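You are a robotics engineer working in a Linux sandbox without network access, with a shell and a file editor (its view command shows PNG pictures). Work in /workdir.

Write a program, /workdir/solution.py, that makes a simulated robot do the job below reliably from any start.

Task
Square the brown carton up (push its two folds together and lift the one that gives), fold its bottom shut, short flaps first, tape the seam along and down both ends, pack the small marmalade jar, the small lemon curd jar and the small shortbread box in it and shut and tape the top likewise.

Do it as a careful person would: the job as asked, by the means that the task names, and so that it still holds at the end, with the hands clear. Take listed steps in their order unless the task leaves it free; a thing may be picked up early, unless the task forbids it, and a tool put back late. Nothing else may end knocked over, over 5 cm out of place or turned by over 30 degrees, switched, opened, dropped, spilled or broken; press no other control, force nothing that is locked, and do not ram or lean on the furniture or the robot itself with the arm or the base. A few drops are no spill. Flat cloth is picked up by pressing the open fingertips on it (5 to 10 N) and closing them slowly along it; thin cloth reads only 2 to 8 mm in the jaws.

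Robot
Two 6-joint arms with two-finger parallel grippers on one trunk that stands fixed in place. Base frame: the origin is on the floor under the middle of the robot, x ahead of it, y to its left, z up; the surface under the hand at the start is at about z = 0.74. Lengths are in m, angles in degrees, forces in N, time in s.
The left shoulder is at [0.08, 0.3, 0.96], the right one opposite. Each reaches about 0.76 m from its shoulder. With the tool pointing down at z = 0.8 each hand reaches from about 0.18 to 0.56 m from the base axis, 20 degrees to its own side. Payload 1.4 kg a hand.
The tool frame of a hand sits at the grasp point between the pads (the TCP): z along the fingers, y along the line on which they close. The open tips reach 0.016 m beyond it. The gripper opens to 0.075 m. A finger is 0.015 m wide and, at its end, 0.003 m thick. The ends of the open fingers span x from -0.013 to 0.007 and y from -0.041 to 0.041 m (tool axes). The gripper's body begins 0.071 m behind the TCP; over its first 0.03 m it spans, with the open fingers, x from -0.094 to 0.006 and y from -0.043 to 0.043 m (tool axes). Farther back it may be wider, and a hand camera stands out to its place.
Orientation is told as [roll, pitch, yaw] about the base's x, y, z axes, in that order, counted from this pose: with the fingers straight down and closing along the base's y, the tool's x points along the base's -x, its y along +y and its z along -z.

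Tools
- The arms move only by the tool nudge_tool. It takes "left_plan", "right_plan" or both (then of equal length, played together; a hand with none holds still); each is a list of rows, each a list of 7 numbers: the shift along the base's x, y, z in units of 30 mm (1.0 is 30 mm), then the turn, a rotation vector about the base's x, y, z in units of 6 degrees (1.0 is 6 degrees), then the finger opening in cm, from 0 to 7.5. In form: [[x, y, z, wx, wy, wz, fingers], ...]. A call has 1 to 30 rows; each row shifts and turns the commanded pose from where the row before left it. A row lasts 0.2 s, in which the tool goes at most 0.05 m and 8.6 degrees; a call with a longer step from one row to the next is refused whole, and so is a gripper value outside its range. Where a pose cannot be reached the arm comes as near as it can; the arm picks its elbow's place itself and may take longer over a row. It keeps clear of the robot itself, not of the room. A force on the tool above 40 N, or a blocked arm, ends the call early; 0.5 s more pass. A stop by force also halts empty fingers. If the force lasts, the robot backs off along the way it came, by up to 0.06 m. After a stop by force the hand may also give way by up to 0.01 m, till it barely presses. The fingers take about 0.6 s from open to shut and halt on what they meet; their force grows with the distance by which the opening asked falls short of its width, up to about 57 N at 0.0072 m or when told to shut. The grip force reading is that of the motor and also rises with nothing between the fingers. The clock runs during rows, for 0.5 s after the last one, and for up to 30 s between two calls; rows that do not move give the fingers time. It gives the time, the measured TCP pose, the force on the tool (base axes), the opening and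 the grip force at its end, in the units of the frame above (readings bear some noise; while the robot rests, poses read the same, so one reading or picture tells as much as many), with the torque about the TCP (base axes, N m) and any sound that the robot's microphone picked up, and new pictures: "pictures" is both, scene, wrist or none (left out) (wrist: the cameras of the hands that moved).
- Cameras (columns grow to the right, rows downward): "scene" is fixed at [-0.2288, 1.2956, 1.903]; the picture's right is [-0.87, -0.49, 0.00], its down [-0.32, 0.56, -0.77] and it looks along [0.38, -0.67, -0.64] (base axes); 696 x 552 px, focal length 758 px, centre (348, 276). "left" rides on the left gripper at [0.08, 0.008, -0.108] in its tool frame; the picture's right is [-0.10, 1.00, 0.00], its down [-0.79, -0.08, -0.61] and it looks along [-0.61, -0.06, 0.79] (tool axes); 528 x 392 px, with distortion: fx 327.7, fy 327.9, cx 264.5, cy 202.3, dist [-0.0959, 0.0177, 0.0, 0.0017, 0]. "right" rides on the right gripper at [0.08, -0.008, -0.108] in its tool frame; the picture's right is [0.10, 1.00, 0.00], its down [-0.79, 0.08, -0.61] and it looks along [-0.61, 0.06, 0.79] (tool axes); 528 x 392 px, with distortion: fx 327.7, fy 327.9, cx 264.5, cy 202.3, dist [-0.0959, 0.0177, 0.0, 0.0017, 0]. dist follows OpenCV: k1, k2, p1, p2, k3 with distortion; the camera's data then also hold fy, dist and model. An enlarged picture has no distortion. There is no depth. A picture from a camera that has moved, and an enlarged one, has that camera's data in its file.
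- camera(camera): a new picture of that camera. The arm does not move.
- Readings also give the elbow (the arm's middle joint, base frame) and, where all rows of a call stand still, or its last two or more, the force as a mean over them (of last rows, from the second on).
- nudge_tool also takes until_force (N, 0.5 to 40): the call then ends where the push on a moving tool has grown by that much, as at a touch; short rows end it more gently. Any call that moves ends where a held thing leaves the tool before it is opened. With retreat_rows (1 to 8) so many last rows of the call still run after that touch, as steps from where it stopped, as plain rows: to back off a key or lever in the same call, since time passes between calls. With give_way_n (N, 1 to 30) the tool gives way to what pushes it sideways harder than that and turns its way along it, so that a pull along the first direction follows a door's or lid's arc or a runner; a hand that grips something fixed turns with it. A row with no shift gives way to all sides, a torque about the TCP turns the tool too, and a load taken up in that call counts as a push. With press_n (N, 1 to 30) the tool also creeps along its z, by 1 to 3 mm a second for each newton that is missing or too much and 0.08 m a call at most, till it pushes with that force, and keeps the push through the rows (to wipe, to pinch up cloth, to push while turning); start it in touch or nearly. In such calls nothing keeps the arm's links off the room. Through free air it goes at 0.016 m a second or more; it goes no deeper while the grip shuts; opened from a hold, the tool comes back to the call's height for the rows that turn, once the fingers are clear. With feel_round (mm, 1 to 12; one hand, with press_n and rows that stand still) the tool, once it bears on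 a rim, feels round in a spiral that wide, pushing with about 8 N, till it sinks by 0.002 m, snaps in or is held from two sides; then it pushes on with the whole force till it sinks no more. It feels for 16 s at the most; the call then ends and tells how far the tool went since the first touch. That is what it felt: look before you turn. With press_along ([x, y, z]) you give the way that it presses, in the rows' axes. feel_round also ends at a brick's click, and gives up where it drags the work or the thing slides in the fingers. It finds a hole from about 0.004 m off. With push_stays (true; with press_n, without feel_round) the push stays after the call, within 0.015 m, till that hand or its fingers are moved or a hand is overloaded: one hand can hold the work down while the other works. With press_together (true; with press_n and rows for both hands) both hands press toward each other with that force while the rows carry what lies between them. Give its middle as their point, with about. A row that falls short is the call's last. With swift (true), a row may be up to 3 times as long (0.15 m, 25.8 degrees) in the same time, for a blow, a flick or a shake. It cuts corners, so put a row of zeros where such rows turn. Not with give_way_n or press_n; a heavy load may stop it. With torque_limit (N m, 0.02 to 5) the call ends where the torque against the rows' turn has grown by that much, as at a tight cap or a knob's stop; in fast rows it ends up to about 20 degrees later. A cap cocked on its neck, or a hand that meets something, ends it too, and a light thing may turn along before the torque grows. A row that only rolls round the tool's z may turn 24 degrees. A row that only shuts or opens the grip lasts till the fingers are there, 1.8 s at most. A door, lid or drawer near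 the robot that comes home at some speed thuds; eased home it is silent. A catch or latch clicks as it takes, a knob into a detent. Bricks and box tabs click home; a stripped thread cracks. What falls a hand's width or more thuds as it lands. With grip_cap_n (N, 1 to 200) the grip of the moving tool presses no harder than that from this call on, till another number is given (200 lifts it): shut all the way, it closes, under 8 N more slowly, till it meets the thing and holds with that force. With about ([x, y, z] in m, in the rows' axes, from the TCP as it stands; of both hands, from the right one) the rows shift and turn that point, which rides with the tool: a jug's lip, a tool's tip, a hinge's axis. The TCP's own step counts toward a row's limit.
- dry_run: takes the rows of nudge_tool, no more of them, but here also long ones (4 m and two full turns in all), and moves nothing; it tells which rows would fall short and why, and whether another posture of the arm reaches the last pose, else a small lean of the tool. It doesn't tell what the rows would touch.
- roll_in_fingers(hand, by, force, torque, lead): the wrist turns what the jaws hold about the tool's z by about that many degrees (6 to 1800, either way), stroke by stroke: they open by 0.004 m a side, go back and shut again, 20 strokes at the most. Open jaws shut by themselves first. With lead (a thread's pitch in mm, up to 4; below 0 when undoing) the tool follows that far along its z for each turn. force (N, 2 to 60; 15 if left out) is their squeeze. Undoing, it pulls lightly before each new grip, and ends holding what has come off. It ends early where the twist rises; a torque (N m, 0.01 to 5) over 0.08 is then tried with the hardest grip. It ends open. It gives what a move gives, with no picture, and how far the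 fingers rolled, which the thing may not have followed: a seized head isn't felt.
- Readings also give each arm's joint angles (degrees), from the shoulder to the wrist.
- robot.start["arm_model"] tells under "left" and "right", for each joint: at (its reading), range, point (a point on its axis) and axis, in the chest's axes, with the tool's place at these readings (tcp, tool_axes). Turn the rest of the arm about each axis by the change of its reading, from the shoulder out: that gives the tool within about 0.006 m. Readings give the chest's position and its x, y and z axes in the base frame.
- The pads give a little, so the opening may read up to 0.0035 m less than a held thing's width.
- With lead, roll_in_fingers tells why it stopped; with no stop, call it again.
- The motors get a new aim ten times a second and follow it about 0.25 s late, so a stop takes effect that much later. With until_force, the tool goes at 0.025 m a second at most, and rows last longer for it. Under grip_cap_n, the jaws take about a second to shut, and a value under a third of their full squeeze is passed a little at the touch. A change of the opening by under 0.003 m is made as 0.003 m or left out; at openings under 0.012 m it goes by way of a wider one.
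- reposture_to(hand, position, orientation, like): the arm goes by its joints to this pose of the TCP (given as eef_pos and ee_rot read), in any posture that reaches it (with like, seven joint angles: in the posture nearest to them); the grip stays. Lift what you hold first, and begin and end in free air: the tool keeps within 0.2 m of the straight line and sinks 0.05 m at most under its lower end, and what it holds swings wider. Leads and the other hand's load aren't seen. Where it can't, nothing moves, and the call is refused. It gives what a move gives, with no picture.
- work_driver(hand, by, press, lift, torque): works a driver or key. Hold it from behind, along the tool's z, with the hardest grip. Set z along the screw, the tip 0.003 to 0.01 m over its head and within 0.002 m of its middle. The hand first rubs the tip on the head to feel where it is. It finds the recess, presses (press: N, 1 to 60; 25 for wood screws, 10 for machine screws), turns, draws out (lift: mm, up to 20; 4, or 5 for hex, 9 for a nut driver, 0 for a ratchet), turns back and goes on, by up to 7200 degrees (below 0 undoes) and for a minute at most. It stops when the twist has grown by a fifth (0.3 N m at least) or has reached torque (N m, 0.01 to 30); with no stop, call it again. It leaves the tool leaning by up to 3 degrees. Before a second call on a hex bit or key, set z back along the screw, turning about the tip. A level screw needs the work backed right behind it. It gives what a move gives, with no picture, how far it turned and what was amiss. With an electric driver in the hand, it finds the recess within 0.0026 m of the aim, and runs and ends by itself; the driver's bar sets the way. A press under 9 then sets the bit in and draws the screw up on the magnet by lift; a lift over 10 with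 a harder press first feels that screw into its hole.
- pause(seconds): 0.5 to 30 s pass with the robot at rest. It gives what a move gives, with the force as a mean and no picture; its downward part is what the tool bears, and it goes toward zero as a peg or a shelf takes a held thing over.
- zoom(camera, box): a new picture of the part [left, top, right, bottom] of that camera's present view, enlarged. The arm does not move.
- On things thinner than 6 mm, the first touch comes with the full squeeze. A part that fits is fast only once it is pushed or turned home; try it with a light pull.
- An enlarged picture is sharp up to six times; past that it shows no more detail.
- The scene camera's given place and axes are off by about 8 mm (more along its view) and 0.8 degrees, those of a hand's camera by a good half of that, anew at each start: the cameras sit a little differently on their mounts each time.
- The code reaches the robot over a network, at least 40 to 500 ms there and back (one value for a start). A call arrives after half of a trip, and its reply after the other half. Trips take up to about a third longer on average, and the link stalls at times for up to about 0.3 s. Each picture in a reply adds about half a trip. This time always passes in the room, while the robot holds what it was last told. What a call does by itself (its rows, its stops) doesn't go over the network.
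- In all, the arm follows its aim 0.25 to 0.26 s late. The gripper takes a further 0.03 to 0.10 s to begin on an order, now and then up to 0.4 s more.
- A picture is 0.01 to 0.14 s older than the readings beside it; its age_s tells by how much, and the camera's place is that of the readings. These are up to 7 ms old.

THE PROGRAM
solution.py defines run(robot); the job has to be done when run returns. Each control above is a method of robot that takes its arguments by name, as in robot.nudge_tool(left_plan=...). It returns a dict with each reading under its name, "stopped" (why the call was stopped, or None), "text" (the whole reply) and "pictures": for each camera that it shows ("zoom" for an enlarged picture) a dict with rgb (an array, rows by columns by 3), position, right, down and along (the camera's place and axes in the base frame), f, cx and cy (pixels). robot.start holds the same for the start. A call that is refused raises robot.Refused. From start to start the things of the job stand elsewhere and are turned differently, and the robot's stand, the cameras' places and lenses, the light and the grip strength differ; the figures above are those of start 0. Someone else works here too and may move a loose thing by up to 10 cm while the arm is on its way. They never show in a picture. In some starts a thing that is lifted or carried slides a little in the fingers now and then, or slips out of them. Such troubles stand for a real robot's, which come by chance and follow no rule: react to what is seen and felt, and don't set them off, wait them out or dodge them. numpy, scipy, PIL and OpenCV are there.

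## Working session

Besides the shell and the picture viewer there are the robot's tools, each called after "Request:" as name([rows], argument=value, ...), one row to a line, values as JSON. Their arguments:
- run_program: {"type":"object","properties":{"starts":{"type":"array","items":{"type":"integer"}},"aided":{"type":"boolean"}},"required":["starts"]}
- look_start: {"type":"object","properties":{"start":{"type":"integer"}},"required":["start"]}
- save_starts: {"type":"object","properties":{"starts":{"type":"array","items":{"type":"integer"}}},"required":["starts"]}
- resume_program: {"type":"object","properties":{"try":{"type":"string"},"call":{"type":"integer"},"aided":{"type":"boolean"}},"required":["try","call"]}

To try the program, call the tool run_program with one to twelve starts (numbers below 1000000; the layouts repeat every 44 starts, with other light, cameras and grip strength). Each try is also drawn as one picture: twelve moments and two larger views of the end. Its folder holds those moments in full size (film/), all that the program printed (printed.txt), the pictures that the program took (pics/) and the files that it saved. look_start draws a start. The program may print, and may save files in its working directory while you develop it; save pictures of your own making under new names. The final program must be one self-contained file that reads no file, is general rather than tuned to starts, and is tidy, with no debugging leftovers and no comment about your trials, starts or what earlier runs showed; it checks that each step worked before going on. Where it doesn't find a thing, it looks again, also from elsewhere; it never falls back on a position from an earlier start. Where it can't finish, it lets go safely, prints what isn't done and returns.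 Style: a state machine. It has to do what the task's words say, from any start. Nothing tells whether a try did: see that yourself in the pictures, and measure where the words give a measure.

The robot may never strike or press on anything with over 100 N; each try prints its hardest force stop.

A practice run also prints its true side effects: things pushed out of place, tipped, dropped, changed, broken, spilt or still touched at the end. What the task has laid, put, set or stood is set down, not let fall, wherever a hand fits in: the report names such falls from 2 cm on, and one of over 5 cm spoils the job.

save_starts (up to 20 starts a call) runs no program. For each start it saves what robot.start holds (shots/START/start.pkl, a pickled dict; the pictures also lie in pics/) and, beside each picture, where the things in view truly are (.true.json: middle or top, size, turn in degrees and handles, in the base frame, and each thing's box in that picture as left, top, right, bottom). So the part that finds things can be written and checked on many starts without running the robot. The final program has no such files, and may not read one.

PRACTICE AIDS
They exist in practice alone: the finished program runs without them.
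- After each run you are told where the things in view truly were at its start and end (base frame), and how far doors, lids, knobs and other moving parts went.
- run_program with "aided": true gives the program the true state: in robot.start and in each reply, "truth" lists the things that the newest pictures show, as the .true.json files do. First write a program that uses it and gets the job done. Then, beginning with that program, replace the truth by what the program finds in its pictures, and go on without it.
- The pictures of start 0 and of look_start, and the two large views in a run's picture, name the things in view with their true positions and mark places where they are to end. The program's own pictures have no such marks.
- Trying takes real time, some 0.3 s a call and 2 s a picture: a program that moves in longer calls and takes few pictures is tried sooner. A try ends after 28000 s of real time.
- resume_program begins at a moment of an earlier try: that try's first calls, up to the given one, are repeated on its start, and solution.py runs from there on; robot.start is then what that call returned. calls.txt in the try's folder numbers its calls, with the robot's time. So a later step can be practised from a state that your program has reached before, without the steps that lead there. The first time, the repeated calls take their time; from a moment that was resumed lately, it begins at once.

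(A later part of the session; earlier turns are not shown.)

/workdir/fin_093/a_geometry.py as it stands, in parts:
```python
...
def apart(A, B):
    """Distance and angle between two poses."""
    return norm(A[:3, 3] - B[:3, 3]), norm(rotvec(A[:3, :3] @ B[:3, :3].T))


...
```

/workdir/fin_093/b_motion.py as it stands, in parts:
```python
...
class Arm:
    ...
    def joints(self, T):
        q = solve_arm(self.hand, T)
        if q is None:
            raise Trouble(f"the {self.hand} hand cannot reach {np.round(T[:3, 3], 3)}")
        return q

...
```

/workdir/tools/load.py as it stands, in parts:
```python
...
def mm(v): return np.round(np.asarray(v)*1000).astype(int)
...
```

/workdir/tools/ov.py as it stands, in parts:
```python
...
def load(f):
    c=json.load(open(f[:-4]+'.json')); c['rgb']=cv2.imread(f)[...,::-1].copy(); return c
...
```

```bash
cd /workdir && sed -n '/^== c121/,/^== c179/p' runs/094_start60/log.txt | grep -v "travel:" | cut -c1-200; sed -n '/def fold_left/,/def take_gun/p' fin/g_job.py
```

```text
== c121 t223 real331 fold_left
   c125 t233 fold_left:1656<<module>:74 L[0, 6, -3] a1 f[-8, 3, 1] w0 
   c126 t235 fold_left:1657<<module>:74 L[-3, -1, -2] a1 f[-1, -1, -5] w0 
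   c127 t236 unpinch:1608<fold_left:1659 R[1, 5, 2] a3 f[-10, -4, -4] w3 
   c128 t238 fingers:577<unpinch:1609 R[-1, 3, 1] a3 f[-9, -2, -3] w60 
  BOX c131 exp[377, 4][-86, 0, 53, 3, 2, 1] est[370, 2][-80, 1, 50, 8, 0, 4]  sc[0.94] 8s | no truth
== c131 t242 real369 crease_left
   c133 t250 crease_left:1670<<module>:74 L[2, 1, 3] a1 f[0, 1, 7] w43 
   c134 t253 crease_left:1671<<module>:74 L[3, -4, 5] a2 f[4, -6, 2] w11 
   c135 t255 crease_left:1672<<module>:74 L[-2, -1, -3] a1 f[-1, -1, -5] w68 
  BOX c138 exp[370, 2][-80, 1, 90, 8, 0, 4] est[380, 3][-79, 2, 93, 8, 1, 4]  sc[0.95] 5s | no truth
== c138 t258 real389 fold_right
   c141 t266 fold_right:1689<<module>:74 L[-3, 1, 0] a1 f[0, 3, 4] w50 
   c142 t268 fingers:577<pinch:1602 L[2, 1, 1] a1 f[-1, 2, 4] w3 
   c143 t269 fold_right:1694<<module>:74 L[2, 1, 0] a1 f[0, 1, 7] w3 
  BOX c144 exp[380, 1][-79, 2, 93, 8, 1, 0] est[379, -3][-80, -1, 90, 3, 0, 5]  sc[0.97] 2s | no truth
   c146 t276 fold_right:1701<<module>:74 R[3, -3, -3] a2 f[-5, -2, 1] w0 
   c147 t279 fold_right:1702<<module>:74 L[-1, 3, -3] a1 f[0, 2, 9] w3 
   c148 t281 fold_right:1703<<module>:74 R[0, 2, 3] a0 f[4, 2, 3] w0 
   TEXT left joints allow a turn about the tool's z of: [70.0, -170.0] | stops so far: 1 | stopped in row 8 (left hand): the arm was blocked; the commanded pose is now the measured one
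   c149 t284 fold_right:1709<<module>:74 L[0, 1, 0] a0 f[-1, 0, 0] w3 stopped in row 8 (left hand): the arm was blocked; the commanded pose is now the measured one
!! TROUBLE fold_right stopped in row 8 (left hand): the arm was blocked ['fold_right:1709', 'move:537', 'send:2032', 'send:515']
   c151 t290 unpinch:1608<put_by:1979 L[0, 0, 0] a0 f[-1, 1, 0] w3 
   c152 t292 fingers:577<unpinch:1609 L[0, 0, 0] a0 f[0, 1, -2] w30 
   c153 t293 put_by:1980<let_go:1963 L[-3, 1, -5] a1 f[6, -5, -3] w30 
== c154 t298 real445 take_stock
  BOX c157 exp[385, -50][-70, -1, 90, 88, 0, 40] est[386, -57][-65, 4, 90, 112, 4, 22]  sc[0.94] 8s | no truth
== c157 t302 real452 fold_right
   c160 t309 fold_right:1689<<module>:74 L[-2, 0, 1] a0 f[-6, 5, 2] w50 
   c161 t311 fingers:577<pinch:1602 L[1, -1, 5] a1 f[-6, 5, 0] w2 
   c162 t314 fold_right:1694<<module>:74 L[10, -1, 7] a5 f[-5, -4, 3] w3 
  BOX c164 exp[370, 0][-85, 4, 90, 112, 4, 0] est[376, 3][-87, -3, 90, 99, 1, 10]  sc[0.97] 6s | no truth
   c168 t325 fold_right:1701<<module>:74 R[-3, -5, -8] a2 f[-6, -3, 1] w0 
   c169 t328 fold_right:1702<<module>:74 L[2, 1, 1] a1 f[1, 3, 10] w2 
   c170 t330 fold_right:1703<<module>:74 R[0, 2, 2] a1 f[3, 3, 3] w0 
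   TEXT left joints allow a turn about the tool's z of: [70.0, -170.0] | stops so far: 2 | stopped in row 8 (left hand): the arm was blocked; the commanded pose is now the measured one
   c171 t333 fold_right:1709<<module>:74 L[0, 1, 0] a0 f[1, -1, -1] w2 stopped in row 8 (left hand): the arm was blocked; the commanded pose is now the measured one
!! TROUBLE fold_right stopped in row 8 (left hand): the arm was blocked ['fold_right:1709', 'move:537', 'send:2032', 'send:515']
   c173 t339 unpinch:1608<put_by:1979 L[0, 0, 1] a0 f[1, 0, -2] w2 
   c174 t340 fingers:577<unpinch:1609 L[0, 0, 1] a0 f[1, 1, -1] w30 
   c175 t342 put_by:1980<let_go:1963 L[1, -1, 3] a1 f[5, -5, -3] w29 
== c176 t347 real522 take_stock
  BOX c179 exp[385, -50][-70, -3, 90, 88, 1, 40] est[389, -52][-67, 2, 90, 96, 4, 22]  sc[0.94] 6s | no truth
== c179 t350 real529 fold_right
    def fold_left(self):
        """With the right hand holding the back flap, fold the left one in. A push far from the held wall would only shear the tube."""
        box = self.box
        if not self.holding["right"]:
            self.hold_back_flap()
            if box.depth == TALL:
                self.plant()
            else:
                self.lean_out("right")
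            self.see_box()
        frame = box.back_frame()
        along = (0.05 if box.depth == TALL else 0.035) + (0, -0.005, 0.005, -0.01, 0)[self.setbacks["fold_left"]]

        def finger(angle, force=0.0, gap=0.0):
            return placed(frame, on_short_flap("left", angle, force, gap, along))

        self.travel(grip=0, settle=0.002, left=finger(0, gap=0.02)[0])
        box.place, box.skew = vec(*frame[:2, 3], box.place[2]), 0.0
        self.move(step=0.01, left=[finger(angle, min(4, angle / 5)) for angle in (0, 15, 30, 45, 60, 75, 90, 100)])
        self.move(left=[finger(75, gap=0.01), shifted(finger(50, gap=0.02)[0], frame[:3, :3] @ vec(-0.06, 0, 0.02))])
        box.flaps["left"] = 53.0
        self.unpinch("right")
        self.see_box()
        if box.flaps["left"] < 35:
            raise Trouble("the left flap has not folded")

    def crease_left(self):
        """Squeeze the left flap right round against its wall, so that it springs back no further than level."""
        box, frame = self.box, self.box.frame()
        first = min(box.flaps["left"] - 3, 60)
        above, _, opening = creasing(first, aside=EZ * 0.03)
        self.travel(grip=opening, settle=0.003, left=frame @ above)
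        self.move(step=0.012, left=placed(frame, [creasing(first), creasing(70, 2), *(creasing(angle, 3) for angle in (90, 105, 120, 135))]))
        self.move(step=0.004, rest=2, loose=True, left=placed(frame, [creasing(150, 1), creasing(160), creasing(172)]))
        self.move(step=0.02, loose=True, left=placed(frame, [*map(creasing, (150, 130, 105)), creasing(80, aside=EZ * 0.01), creasing(80, aside=vec(-0.02, 0, 0.045))]))
        box.flaps["left"] = 90.0
        self.see_box()
        if box.flaps["left"] < 75:
            raise Trouble("the left flap springs back")
        box.creased = True

    def fold_right(self):
        """With the left hand holding the back flap, fold the right flap in and trap it under the back flap."""
        box = self.box
        frame, first = box.back_frame(), box.flaps["back"] if box.flaps["back"] > 12 else 0.0

        def held(angle, down=5.0):
            return holding_back(angle), -EZ * down

        T = frame @ held(first)[0]
        self.travel(grip=5, settle=0.003, left=shifted(T, -0.06 * T[:3, 2]))
        self.move(step=0.02, left=T)
        self.pinch("left")
        if box.flaps["right"] < 75 or first < 25:
            box.place = self.folding_place() if not self.near(box.place, self.folding_place(), 0.02, 8) else vec(*frame[:2, 3], box.place[2])
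            frame = box.frame()
            self.move(step=0.012, deg=3, left=placed(frame, [held(0, 2), held(0, 4)]))
            if box.depth == LOW:
                self.lean_out("left")
            box.flaps["back"] = 0.0
            self.see_box()
            seen, first = box.frame(), max(0.0, box.flaps["right"] - 10)
            self.travel(grip=0, settle=0.003, right=seen @ on_short_flap("right", first, gap=0.02)[0])
            self.move(step=0.015, right=placed(seen, [on_short_flap("right", a, min(a / 15, 2 + a / 35)) for a in np.linspace(first, 100, 8)]))
            self.move(step=0.012, left=placed(frame, [held(angle) for angle in (15, 30, 44)]))
            self.move(right=[shifted(self.goal("right"), seen[:3, :3] @ way) for way in (vec(0, -0.015, 0.03), vec(0.01, -0.015, 0.085), vec(0.07, -0.08, 0.09))])
        box.place, box.flaps["back"], box.flaps["right"] = self.taping_place(), 40.0, 88.0
        self.pinch_frame = box.frame()
        if box.depth == TALL:
            # Dragging shears the tube till the short flaps' corners jam the long flaps' hinges. A short stroke back frees them.
            beyond = shifted(self.pinch_frame, self.pinch_frame[:3, 0] * (0.009, 0.013, 0.006)[self.setbacks["fold_long"] % 3])
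            self.move(step=0.01, deg=3, left=placed(beyond, [held(40, 2.5), held(38, 7)]))
            self.move(step=0.003, left=placed(self.pinch_frame, [held(38, 7), held(44)]))
        else:
            self.move(step=0.01, deg=3, left=placed(self.pinch_frame, [held(44, 2.5), held(44)]))
        self.see_box()
        if box.flaps["right"] < 60 or box.flaps["back"] < 20:
            raise Trouble("the right flap is not held down")

    def fold_front(self):
        """Push the front flap down against the left hand's hold. It may wedge on the short flaps' edges at first, till the tube gives."""
        frame, hold = self.box.frame(), self.goal("left")
        across, first = frame[:3, 1], max(0.0, self.box.flaps["front"] - 8)

        def push(*stages):
            pushes = placed(frame, [on_front_flap(angle, force) for angle, force in stages])
            braces = [(-0.8 * across * (force @ across), (tip_of(T) - tip_of(hold)) * LEVEL) for T, force in pushes]
            self.move(step=0.012, left=[(hold, np.r_[force - EZ * 7, np.cross(lever, force)]) for force, lever in braces], right=pushes)

        self.travel(grip=0, settle=0.003, right=frame @ on_front_flap(first, gap=0.02)[0])
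        if first < 25:
            push((first, 0), (first / 2 + 15, 3), (33, 5))
            for force in (9, 13, 17)[:self.setbacks["fold_long"] * (self.box.depth == LOW)]:
                if self.miss("right") @ across < 0.008:
                    push((33, force))
        push(*[(angle, np.interp(angle, (30, 75, 90), (5, 9, 12))) for angle in np.linspace(max(first, 45), 90, 4)])
        if abs(self.miss("right")[2]) > 0.014 or self.miss("right") @ across < -0.014:
            raise Trouble("the front flap does not go down")

    def fold_long(self):
        """Fold the front flap down with the right hand, then the back flap with the left, which ends up holding both."""
        box, frame = self.box, self.box.frame()
        across = frame[:3, 1]
        self.fold_front()
        eased_off = self.pinch_frame @ holding_back(25)
        self.move(step=0.012, left=(eased_off, -EZ))
        self.unpinch("left", 3)
        self.move(left=shifted(eased_off, -0.055 * eased_off[:3, 2]))
        box.flaps.update(front=90.0, back=25.0)
        self.travel(grip=4.6, left=frame @ shifted(across_seam(22, gap=0.015), EZ * 0.02))
        self.move(left=frame @ across_seam(22, gap=0.01))
        self.settle(["left"], 0.003, 1)
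        box.touch_up(self.view("left"))
        frame, front = box.frame(), self.goal("right")
        left = [(shifted(across_seam(angle, roll), -EY * sway), pushing("back", angle) * force)
                for angle, roll, sway, force in ((22, -10, 0, 0), (32, -10, 0.002, 2), (45, -10, 0.005, 5), (60, -10, 0.006, 7), (75, -10, 0.005, 9), (90, -8, 0.003, 11))]
        right = [(front, across * brace - EZ * force) for brace, force in ((0, 12), (0, 13), (2, 13), (2, 13), (1, 13), (0, 9))]
        self.move(step=0.012, left=placed(frame, left + [(across_seam(90), -EZ * 16)]), right=right)
        if abs(self.miss("left")[2]) > 0.014 or self.miss("left") @ across > 0.018:
            raise Trouble("the back flap does not go down")
        self.move(right=[front, shifted(front, EZ * 0.03), shifted(front, frame[:3, :3] @ vec(0.07, -0.03, 0.05))])
        self.move(deg=3, left=(frame @ across_seam(90, slant=42), -EZ * 15))
        box.flaps["back"], self.holding["left"] = 90.0, "seam"
        self.see_box()
        if min(box.flaps["front"], box.flaps["back"]) < 70:
            raise Trouble("the long flaps are not both down")
        if box.depth == TALL:
            self.true_up()

    def true_up(self):
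        """Push on the ends of both long flaps at once. That brings them into line, and the walls square, before they are taped."""
        frame, hold = self.box.frame(), self.goal("left")
        clear = frame @ at_flap_ends(0.015)[0]
        self.travel(grip=2.4, settle=0.003, right=clear)
        forces = (0, 4, 8, 4, 0)
        self.move(step=0.006, left=[(hold, frame[:3, 0] * force / 2 - EZ * 14) for force in forces], right=placed(frame, [at_flap_ends(0, force) for force in forces]))
        self.move(right=[clear, shifted(clear, EZ * 0.03)])
        self.see_box()

    # Taping

    def take_gun(self):
```

```bash
cd /workdir && sed -n 1707,1711p solution.py; python3 - <<'E'
exec(open('/workdir/tools/load.py').read())
for run,lo,hi in (('094_start60',146,151),('094_start60',170,172),('094_start65',0,0)):
    L=pickle.load(open(f'runs/{run}/joints.pkl','rb'))
    for e in L:
        if (lo<=e['c']<=hi) or (hi==0 and e['who'].startswith('fold_right:17') and e['c']<200): print(run,e['c'],e['h'],e['who'],e['n'],e['joints'],'q',np.round(e['q'],1),mm(e['read'][:3,3]),mm(e['told'][:3,3]) if e['told'].ndim==2 else e['told'],e['f'],e['stop'])
E
ls runs/094_start60; sed -n '/def send/,/def travel/p' fin/b_motion.py; grep -n "" runs/094_start60/calls.txt | sed -n '178,190p' | cut -c1-200
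```

```text
            # Dragging shears the tube till the short flaps' corners jam the long flaps' hinges. A short stroke back frees them.
            beyond = shifted(self.pinch_frame, self.pinch_frame[:3, 0] * (0.009, 0.013, 0.006)[self.setbacks["fold_long"] % 3])
            self.move(step=0.01, deg=3, left=placed(beyond, [held(40, 2.5), held(38, 7)]))
            self.move(step=0.003, left=placed(self.pinch_frame, [held(38, 7), held(44)]))
        else:
094_start60 146 right fold_right:1701<<module>:74 9 [28.9, 9.8, 0.0, 117.4, 20.2, 56.9, -49.1] q [ 27.8  11.2 116.   22.6  55.8 -51.6] [378 -53 910] [366 -66 888] [-5.4, -2.0, 0.7] None
094_start60 147 left fold_right:1702<<module>:74 9 [15.6, 6.8, 0.0, 149.3, -42.2, 41.1, -59.8] q [ 16.4   4.1 151.7 -47.7  39.7 -59.2] [409  99 916] [390 105 878] [0.2, 2.0, 8.7] None
094_start60 148 right fold_right:1703<<module>:74 7 [19.2, -14.1, 0.0, 118.3, 48.9, 50.8, -59.0] q [ 18.  -12.3 117.3  51.2  51.4 -62.4] [ 309 -133 1002] [ 300 -136  997] [4.4, 2.1, 3.1] None
094_start60 149 left fold_right:1709<<module>:74 8 [30.2, 7.9, 0.0, 146.7, -44.9, 62.5, -47.1] q [ 31.1   5.2 149.5 -50.4  61.9 -46. ] [406  43 918] [406  43 918] [-1.0, 0.0, 0.1] stopped in row 8 (left hand): the arm was blocked; the commanded pose is now the measured one
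094_start60 150 right travel:562<withdraw:1988 18 [-23.9, -0.6, 0.0, 107.0, 71.3, 90.1, -1.5] q [-24.6   1.  105.9  73.2  90.   -4.6] [ 274 -397  970] [ 274 -400  972] [-6.7, 4.2, -3.8] None
094_start60 151 left unpinch:1608<put_by:1979 1 [30.3, 7.8, 0.0, 146.7, -44.9, 62.6, -47.1] q [ 31.1   5.2 149.5 -50.4  61.9 -46. ] [406  42 919] [405  42 919] [-0.9, 0.6, -0.5] None
094_start60 170 right fold_right:1703<<module>:74 7 [25.7, -21.3, 0.0, 125.2, 40.0, 56.9, -44.6] q [ 24.8 -18.9 123.3  43.2  57.9 -47.6] [ 291 -117 1001] [ 283 -121  996] [2.9, 3.1, 3.2] None
094_start60 171 left fold_right:1709<<module>:74 8 [30.7, 7.4, 0.0, 145.9, -43.9, 62.9, -47.3] q [ 31.6   4.7 148.8 -49.5  62.1 -46.2] [407  39 924] [407  39 924] [0.6, -0.9, -1.0] stopped in row 8 (left hand): the arm was blocked; the commanded pose is now the measured one
094_start60 172 right travel:562<withdraw:1988 15 [-24.3, -0.4, 0.0, 107.2, 70.6, 89.1, -1.7] q [-24.6   1.  105.9  73.2  90.   -4.6] [ 277 -396  969] [ 275 -399  971] [-7.1, 3.5, -3.8] None
094_start65 127 right fold_right:1701<<module>:74 9 [33.7, 5.0, 0.0, 124.6, 11.1, 65.5, -39.7] q [ 32.8   6.2 122.9  14.4  62.7 -39.5] [364 -45 908] [353 -61 888] [-6.4, -4.2, 1.9] None
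094_start65 128 left fold_right:1702<<module>:74 9 [13.3, 5.4, 0.0, 147.6, -39.1, 30.3, -68.5] q [ 12.7   5.7 147.4 -39.3  29.4 -66.2] [401  93 939] [391  99 907] [0.2, 2.8, 9.6] None
094_start65 129 right fold_right:1703<<module>:74 7 [28.9, -23.8, 0.0, 126.9, 38.3, 61.6, -44.6] q [ 27.6 -21.5 125.2  42.2  59.7 -44.3] [ 286 -115 1001] [ 279 -121  996] [3.8, 4.5, 2.7] None
094_start65 130 left fold_right:1709<<module>:74 8 [31.3, 4.5, 0.0, 149.8, -50.3, 60.0, -47.9] q [ 31.4   5.1 148.9 -49.8  62.2 -45.9] [392  34 944] [373  48 895] [-0.9, -0.9, 1.3] None
094_start65 131 left fold_right:1710<<module>:74 5 [32.8, 4.7, 0.0, 153.4, -55.6, 62.7, -53.0] q [ 32.    5.2 153.  -55.4  63.9 -50.8] [385  38 940] [376  54 896] [1.0, 2.8, 9.3] None
094_start65 155 right fold_right:1701<<module>:74 9 [33.6, 2.9, 0.0, 121.8, 14.9, 64.1, -39.9] q [ 32.7   7.4 121.6  14.6  62.7 -39.6] [364 -41 932] [353 -54 891] [-9.3, -10.6, 12.5] None
094_start65 156 left fold_right:1702<<module>:74 9 [11.6, 3.2, 0.0, 148.8, -44.0, 33.5, -60.4] q [ 14.8   5.5 148.7 -42.8  32.9 -63.4] [412 107 953] [389  93 911] [2.9, 18.2, 14.5] None
094_start65 157 right fold_right:1703<<module>:74 7 [29.4, -22.2, 0.0, 125.4, 38.4, 62.0, -44.2] q [ 27.7 -20.2 124.4  41.7  59.8 -44.3] [ 291 -111 1003] [ 283 -120  995] [3.1, 3.9, 2.6] None
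094_start65 158 left fold_right:1709<<module>:74 8 [31.9, 4.3, 0.0, 149.2, -50.9, 62.1, -48.4] q [ 31.9   5.8 148.2 -49.8  62.6 -45.7] [397  33 951] [374  45 897] [-0.6, 0.1, 1.5] None
094_start65 159 left fold_right:1710<<module>:74 7 [32.7, 4.0, 0.0, 153.8, -57.0, 63.5, -52.3] q [ 32.    5.2 153.  -55.4  63.9 -50.8] [387  40 948] [376  54 902] [1.0, 1.2, 9.0] None
box_110.pkl
box_121.pkl
box_131.pkl
box_138.pkl
box_144.pkl
box_157.pkl
box_164.pkl
box_179.pkl
box_187.pkl
box_201.pkl
box_209.pkl
box_218.pkl
box_226.pkl
box_232.pkl
calls.txt
film
film.png
joints.pkl
log.txt
pics
printed.txt
shots.pkl
solution.py
st_0.pkl
st_110.pkl
st_121.pkl
st_131.pkl
st_138.pkl
st_154.pkl
st_157.pkl
st_176.pkl
st_179.pkl
st_198.pkl
st_201.pkl
st_223.pkl
st_226.pkl
st_31.pkl
st_41.pkl
st_51.pkl
st_62.pkl
st_74.pkl
st_76.pkl
st_88.pkl
    def send(self, orders, loose=False, **options):
        """Play a list of orders (a pose and an opening each) for each hand. With `loose`, things may part from the fingers."""
        hands = list(orders)
        told, grips, done = {h: [self.arms[h].told] for h in hands}, {h: [None] for h in hands}, [0]
        for ends in zip(*orders.values()):
            starts = [told[h][-1] for h in hands]
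            gaps = np.array([apart(A, B) for A, (B, _) in zip(starts, ends)])
            n = max(1, math.ceil((gaps / (0.048, 8.4)).max()))
            done += [done[-1] + 1] * n
            for h, A, (B, grip) in zip(hands, starts, ends):
                told[h] += [blend(A, B, (i + 1) / n) for i in range(n)]
                grips[h] += [grip] * n
        total = len(told[hands[0]]) - 1
        size = math.ceil(total / math.ceil(total / 30))

        def row(h, i):
            A, B = told[h][i], told[h][i + 1]
            return [float(x) for x in (*((B[:3, 3] - A[:3, 3]) / 0.03), *(rotvec(B[:3, :3] @ A[:3, :3].T) / 6), grips[h][i + 1])]

        for a in range(0, total, size):
            b = min(total, a + size)
            reply = self.take(self.robot.nudge_tool(**{h + "_plan": [row(h, i) for i in range(a, b)] for h in hands}, **options))
            stop, short = reply["stopped"], re.findall(FELL_SHORT, reply["text"])
            if stop:
                # A stop makes the measured pose the commanded one, for the hand that stood still too.
                idle = {h: [(arm.told, arm.grip)] for h, arm in self.arms.items() if h not in hands}
                for h in HANDS:
                    self.arms[h].told = read_pose(reply, h)
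                parted, stopped_in = "left the tool" in stop, re.search(r"row (\d+)", stop)
                if parted and idle:
                    self.send(idle, True)
                if parted and loose and not any(self.arms[h].held and self.width(h) < 0.01 for h in hands):
                    at = min(total, a + int(stopped_in[1]) + 1) if stopped_in else b
                    return self.send({h: list(zip(told[h][at:], grips[h][at:])) for h in hands}, at < total, **options)
            else:
                # A row that falls short is the call's last, and the commanded pose stays where that row got to.
                b = a + int(short[0][1]) if short else b
                for h in hands:
                    self.arms[h].told = told[h][b]
                for h, _, distance, turn in short:
                    A, B = told[h][b - 1:b + 1]
                    shares = np.minimum(1, vec(float(distance), float(turn)) / np.maximum(apart(A, B), 1e-4))
                    self.arms[h].told = pose(blend(B, A, shares[0])[:3, 3], blend(B, A, shares[1])[:3, :3])
                if not short:
                    continue
                if all(float(distance) < 0.035 and float(turn) < 12 for *_, distance, turn in short):
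                    return self.send({h: orders[h][done[b]:] for h in hands}, loose, **options) if done[b] < done[-1] else None
            for h in hands:
                self.arms[h].forget(reply)
            raise Trouble((stop or "the arm cannot get there").split(";")[0])

    def move(self, step=0.03, deg=5.5, grip=None, rest=0, loose=False, **paths):
        """Move hands in step through their lists of stations: a pose, or a pose with a force to push with and an opening."""
        paths = {h: p if isinstance(p, list) else [p] for h, p in paths.items()}
        steps = {h: [(self.goal(h), self.arms[h].push, self.arms[h].grip if grip is None else grip)] for h in paths}
        for i in range(max(map(len, paths.values()))):
            legs = {}
            for h, p in paths.items():
                end = p[min(i, len(p) - 1)]
                end = end if isinstance(end, tuple) else (end,)
                T, push, opening = *end, *(None, 0 * EZ, steps[h][-1][2])[len(end):]
                legs[h] = (*steps[h][-1], T, np.r_[push, 0, 0, 0][:6], opening)
            sizes = np.array([(*apart(A, B), norm(g - f)) for A, f, _, B, g, _ in legs.values()])
            n = max(1, math.ceil((sizes / (step, deg, 3.0)).max() - 1e-6))
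            for h, (A, f, a, B, g, b) in legs.items():
                steps[h] += [(blend(A, B, t), f + t * (g - f), round(a + t * (b - a), 2)) for t in np.arange(1, n + 1) / n]
        for h in paths:
            for T, _, _ in steps[h]:
                self.arms[h].joints(T)
        for h in paths:
            self.arms[h].grip = steps[h][-1][2]
        self.send({h: [(self.arms[h].head_for(T, f), g) for T, f, g in p[1:] + p[-1:] * rest] for h, p in steps.items()}, loose)

    def travel(self, grip=None, settle=None, **goals):
178:178 350.1 s camera
179:179 350.6 s camera
180:180 354.9 s nudge_tool
181:181 355.9 s nudge_tool
182:182 357.0 s nudge_tool
183:183 358.4 s nudge_tool
184:184 360.2 s nudge_tool
185:185 363.3 s nudge_tool
186:186 364.6 s nudge_tool
187:187 365.0 s camera
188:188 368.9 s nudge_tool
189:189 370.1 s nudge_tool
190:190 372.8 s nudge_tool
```

View /workdir/runs/094_start60/film.png

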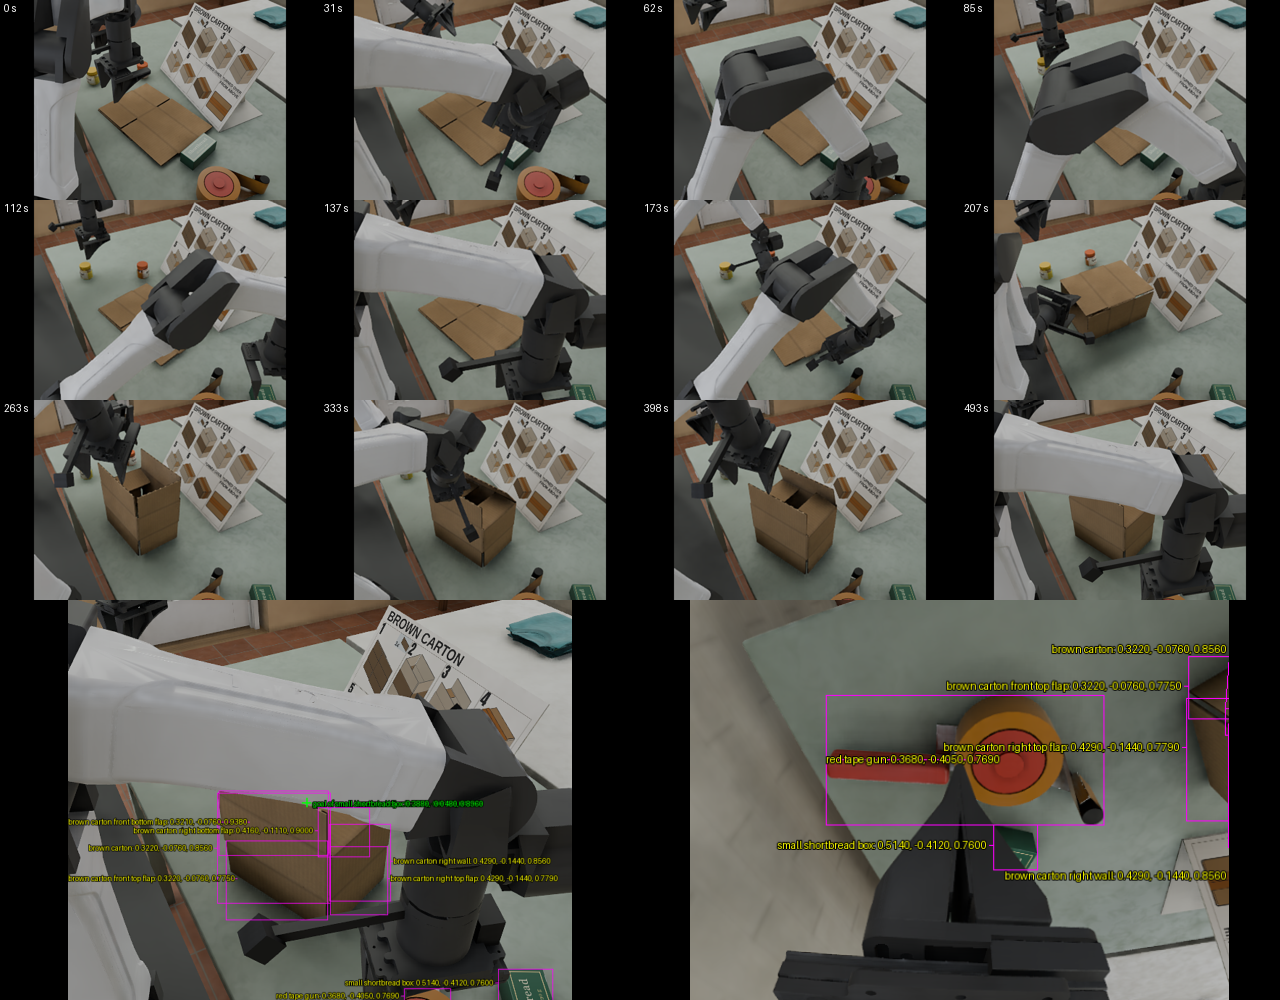

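```bash
cd /workdir && grep -H "was blocked" runs/0[6-9]*/log.txt | grep " c[0-9]" | cut -c1-170 | sed 's/runs.//'; sed -n '/^class Arm/,/^class Mover/p' fin/b_motion.py; python3 - <<'E'
exec(open('/workdir/tools/load.py').read())
R=[]
for f in glob.glob('runs/0[89]*/joints.pkl'):
    try: L=pickle.load(open(f,'rb'))
    except Exception as e: continue
    for e in L:
        if not e['stop'] and 'told' in e:
            d,a=apart(e['read'],e['told']); R.append((round(d*1000),round(a),f[5:16],e['c'],e['h'],e['who'][:22],np.round(e['push'][:3]).tolist()))
R.sort(reverse=True)
for r in R[:25]: print(r)
print()
for r in sorted(R,key=lambda r:-r[1])[:8]: print(r)
E
```

```text
078_start29/log.txt:   c8 t22 travel:549<<lambda>:2034 R[0, 0, 0] a0 f[0, 5, 2] w22 stopped in row 22 (left hand): the arm was blocked (arm near the other arm); the 
081_start14/log.txt:   c376 t525 _move:2047<fold_long:1717 L[-1, 0, 0] a0 f[1, 0, 0] w46 stopped in row 4 (left hand): the arm was blocked (hand on something outside
083_start36/log.txt:   c420 t760 fold_long:1698<<module>:74 L[0, -1, 0] a0 f[1, 0, -2] w3 R[0, 0, -1] a0 f[-1, 0, 2] w0 stopped in row 14 (left hand): the arm was bl
094_start60/log.txt:   c149 t284 fold_right:1709<<module>:74 L[0, 1, 0] a0 f[-1, 0, 0] w3 stopped in row 8 (left hand): the arm was blocked; the commanded pose is no
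094_start60/log.txt:   c171 t333 fold_right:1709<<module>:74 L[0, 1, 0] a0 f[1, -1, -1] w2 stopped in row 8 (left hand): the arm was blocked; the commanded pose is n
094_start60/log.txt:   c193 t381 fold_right:1709<<module>:74 L[0, 1, 0] a0 f[-2, 0, 3] w8 stopped in row 9 (left hand): the arm was blocked; the commanded pose is no
094_start60/log.txt:   c237 t477 fold_right:1709<<module>:74 L[0, 1, 0] a0 f[0, 0, 0] w3 stopped in row 9 (left hand): the arm was blocked; the commanded pose is now
class Arm:
    """One arm: where it is wanted, what it was told, and how far each joint must be led against its friction and give."""

    def __init__(self, hand, start):
        self.hand = hand
        self.grip = min(7.5, round(start[hand + "_gripper_width"] * 100, 1))
        self.bias, self.lag, self.way = np.zeros(6), JOINT_LAG.copy(), np.zeros(6)
        self.offset, self.mount_error, self.tint = np.zeros(6), np.eye(4), vec(-0.03, -0.1)
        self.mount = inv(read_pose(start, hand)) @ camera_pose(start["pictures"][hand])
        self.told = read_pose(start, hand)
        self.carry()
        self.forget(start)

    def carry(self, balls=(), weight=0.0, centre=0 * EZ, working_point=TIP * EZ):
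        """Note what the hand holds, in the tool frame; with nothing given, it is empty."""
        self.held, self.load, self.load_point, self.push_point = balls, weight, centre, working_point

    def forget(self, reply):
        """Start afresh from where the arm stands."""
        self.goal = self.place(reply)
        self.q = self.joints(self.goal)
        self.way, self.trim, self.run, self.push = np.zeros((4, 6))

    def joints(self, T):
        q = solve_arm(self.hand, T)
        if q is None:
            raise Trouble(f"the {self.hand} hand cannot reach {np.round(T[:3, 3], 3)}")
        return q

    def slack(self, q):
        """How far weight and play put the links from what the motors read."""
        return JOINT_FLEX * weight_torque(self.hand, q) - JOINT_PLAY * self.way

    def place(self, reply):
        """Where the tool truly is at these readings."""
        q = self.joints(read_pose(reply, self.hand))
        return tool_pose(self.hand, q + self.offset + self.slack(q))

    def balls(self, q=None):
        return arm_balls(self.hand, self.q if q is None else q, self.grip / 100, self.held)

    def order(self):
        R, weight = self.goal[:3, :3], self.load * EZ
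        wrench = self.push + np.r_[weight, np.cross(R @ self.push_point, self.push[:3]) + np.cross(R @ self.load_point, weight)]
        give = np.degrees(jacobian(self.hand, self.q).T @ wrench / JOINT_STIFFNESS)
        q = self.q - self.offset - self.slack(self.q) + self.bias + self.way * self.lag + self.trim + give
        return tool_pose(self.hand, np.clip(q, JOINT_RANGE[:, 0] + 0.5, JOINT_RANGE[:, 1] - 0.5))

    def head_for(self, T, push):
        """The order that brings the arm one step on, to T, pushing there with the given force."""
        q = self.joints(T)
        step = q - self.q
        self.run = np.where(self.run * step >= 0, self.run + step, step)
        flips = (np.abs(self.run) > 0.15) & (np.sign(self.run) != self.way)
        self.way = np.where(flips, np.sign(self.run), self.way)
        self.trim[flips] = 0
        self.q, self.goal, self.push = q, T, push
        return self.order()

    def learn(self, T):
        """Take in how a move through free air ended."""
        short = np.clip(self.q - self.joints(T), -2, 2)
        went = np.abs(self.run) > 2.0
        self.bias += np.where(went, 0.35 * short, 0)
        self.lag = np.clip(self.lag + np.where(went, 0.25 * short * self.way, 0), 0.5 * JOINT_LAG, 1.8 * JOINT_LAG)

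    def correct(self, T):
        """The order that takes up what is left between T and the goal."""
        short = np.clip(self.q - self.joints(T), -4, 4)
        off = np.abs(short) > 0.12
        back = off & (np.sign(short) != self.way)
        self.way = np.where(back, np.sign(short), self.way)
        afresh = back | (WRIST_CREEP > 0) & (self.trim == 0)
        self.trim = np.where(afresh, -WRIST_CREEP * self.way * self.lag, self.trim + 0.8 * off * short)
        self.run = np.where(back, 0, self.run)
        return self.order()


def between_balls(a, b):
    """For each of the balls a, its gap to the nearest of the balls b."""
    return (norm(a[0][..., None, :] - b[0][..., None, :, :], axis=-1) - b[1]).min(-1) - a[1]


def room_around(balls, blocks, other=None):
    """For each ball, its gap to the table, the trunk, the blocks and the other arm's balls."""
    centres, radii = balls
    gaps = np.minimum(distance_to(TRUNK + blocks, centres), centres[..., 2] - TABLE) - radii
    return gaps if other is None else np.minimum(gaps, between_balls(balls, other) - 0.012)


def rows_between(hand, a, b):
    """Joint angles on the straight way from a to b, a row's travel apart."""
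    T = tool_pose(hand, np.linspace(a, b, 7))
    n = max(1, math.ceil(6 * max(max(d / 0.04, turn / 7.6) for d, turn in map(apart, T, T[1:]))))
    return np.linspace(a, b, n + 1)[1:]


def route(arm, end, blocks, other):
    """Joint angles, row by row, that take the arm to `end` clear of the blocks and the other arm."""
    hand, ends = arm.hand, np.array([arm.q, end])
    at_ends = arm.balls(ends)
    room_at_ends = room_around(at_ends, blocks, other)
    nodes = list(ends)
    for T in tool_pose(hand, ends):
        back, aside = -T[:3, 2], EY * SIDE[hand]
        for shift in (EZ * 0.04, EZ * 0.09, EZ * 0.16, back * 0.05, back * 0.08 + EZ * 0.06, aside * 0.06, aside * 0.1 + EZ * 0.06):
            U = eased(hand, shifted(T, shift))
            nodes += [solve_arm(hand, U)] if joint_margin(hand, U) > 2 else []
    dice = np.random.default_rng(0)
    spread = ends[0] + dice.random((40, 1)) * (end - ends[0]) + dice.normal(vec(-5, -8, -8, 0, 0, 0), vec(15, 12, 15, 20, 15, 25), (40, 6))
    nodes = np.vstack([nodes, np.clip(spread, JOINT_RANGE[:, 0] + vec(9, 9, 28, 6, 25, 6), JOINT_RANGE[:, 1] - vec(9, 9, 9, 6, 25, 6))])

    def clear(q, margin):
        balls = arm.balls(q)
        moved = norm(balls[0][:, None] - at_ends[0], axis=-1)
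        needed = np.minimum(margin, (room_at_ends + moved * margin * 8 - 0.003).min(1))
        return (room_around(balls, blocks, other) >= needed).all(1)

    for margin in (CLEARANCE, CLEARANCE / 3):
        usable = clear(nodes, margin)
        cost = (norm((nodes[:, None] - nodes) * vec(1.5, 1.5, 1.3, 1, 1, 0.8), axis=-1) + 8) * np.outer(usable, usable)
        checked = set()
        for _ in range(150):
            before, path = dijkstra(cost, indices=1, return_predecessors=True)[1], [0]
            if before[0] < 0:
                break
            for _ in nodes:
                path += [before[path[-1]]] if path[-1] != 1 else []
            for a, b in set(zip(path, path[1:])) - checked:
                checked.add((a, b))
                if not clear(np.linspace(nodes[a], nodes[b], 3 + int(cost[a, b] / 3.5)), margin).all():
                    cost[a, b] = cost[b, a] = 0
                    break
            else:
                return np.vstack([rows_between(hand, nodes[a], nodes[b]) for a, b in zip(path, path[1:])])
    raise Trouble(f"the {hand} hand finds no free way")


def placed(frame, path):
    """A station or a list of stations, given in a frame, in the base frame."""
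    if isinstance(path, list):
        return [placed(frame, station) for station in path]
    if isinstance(path, tuple):
        return frame @ path[0], (np.reshape(path[1], (-1, 3)) @ frame[:3, :3].T).ravel(), *path[2:]
    return frame @ path


class Mover:
(119, 27, '091_start63', 148, 'left', 'push:1715<fold_front:1', [-12.0, -7.0, -7.0])
(114, 22, '093_start63', 154, 'left', 'fold_long:1755<<module', [0.0, 0.0, -16.0])
(111, 24, '091_start63', 147, 'left', 'push:1715<fold_front:1', [-10.0, -6.0, -7.0])
(107, 20, '089_start63', 203, 'left', 'fold_long:1739<<module', [0.0, 0.0, -16.0])
(105, 22, '084_start14', 348, 'left', 'fold_long:1728<<module', [0.0, 0.0, -16.0])
(103, 21, '083_start34', 217, 'left', 'fold_long:1713<<module', [0.0, 0.0, -16.0])
(103, 20, '083_start22', 173, 'left', 'fold_long:1713<<module', [0.0, 0.0, -16.0])
(102, 22, '091_start63', 146, 'left', 'push:1715<fold_front:1', [-8.0, -5.0, -7.0])
(102, 20, '094_start69', 178, 'left', 'fold_long:1755<<module', [0.0, 0.0, -16.0])
(102, 20, '089_start75', 462, 'left', 'fold_long:1739<<module', [0.0, 0.0, -16.0])
(101, 20, '089_start63', 320, 'left', 'fold_long:1739<<module', [0.0, 0.0, -16.0])
(101, 19, '094_start65', 173, 'left', 'fold_long:1755<<module', [0.0, 0.0, -16.0])
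(101, 19, '089_start55', 89, 'right', 'square_up:1547<<module', [-1.0, 25.0, -2.0])
(100, 20, '089_start75', 218, 'left', 'fold_long:1739<<module', [0.0, 0.0, -16.0])
(100, 20, '083_start42', 230, 'left', 'fold_long:1713<<module', [0.0, 0.0, -16.0])
(100, 20, '083_start36', 447, 'left', 'fold_long:1713<<module', [0.0, 0.0, -16.0])
(100, 20, '083_start36', 185, 'left', 'fold_long:1713<<module', [0.0, 0.0, -16.0])
(100, 19, '089_start55', 399, 'left', 'fold_long:1739<<module', [0.0, 0.0, -16.0])
(100, 19, '089_start55', 155, 'left', 'fold_long:1739<<module', [0.0, 0.0, -16.0])
(99, 21, '093_start63', 156, 'left', 'fold_long:1759<<module', [0.0, 0.0, -15.0])
(99, 20, '089_start63', 92, 'right', 'square_up:1547<<module', [0.0, 25.0, -2.0])
(99, 19, '094_start69', 112, 'right', 'square_up:1560<<module', [-1.0, 25.0, -2.0])
(98, 20, '089_start63', 205, 'left', 'fold_long:1743<<module', [0.0, 0.0, -15.0])
(98, 20, '081_start14', 370, 'left', '_move:2045<fold_long:1', [0.0, 0.0, -16.0])
(98, 19, '091_start63', 158, 'left', 'fold_long:1748<<module', [0.0, 0.0, -16.0])

(119, 27, '091_start63', 148, 'left', 'push:1715<fold_front:1', [-12.0, -7.0, -7.0])
(111, 24, '091_start63', 147, 'left', 'push:1715<fold_front:1', [-10.0, -6.0, -7.0])
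(114, 22, '093_start63', 154, 'left', 'fold_long:1755<<module', [0.0, 0.0, -16.0])
(105, 22, '084_start14', 348, 'left', 'fold_long:1728<<module', [0.0, 0.0, -16.0])
(102, 22, '091_start63', 146, 'left', 'push:1715<fold_front:1', [-8.0, -5.0, -7.0])
(103, 21, '083_start34', 217, 'left', 'fold_long:1713<<module', [0.0, 0.0, -16.0])
(99, 21, '093_start63', 156, 'left', 'fold_long:1759<<module', [0.0, 0.0, -15.0])
(92, 21, '089_start75', 123, 'right', 'square_up:1546<<module', [-1.0, 25.0, -2.0])
```

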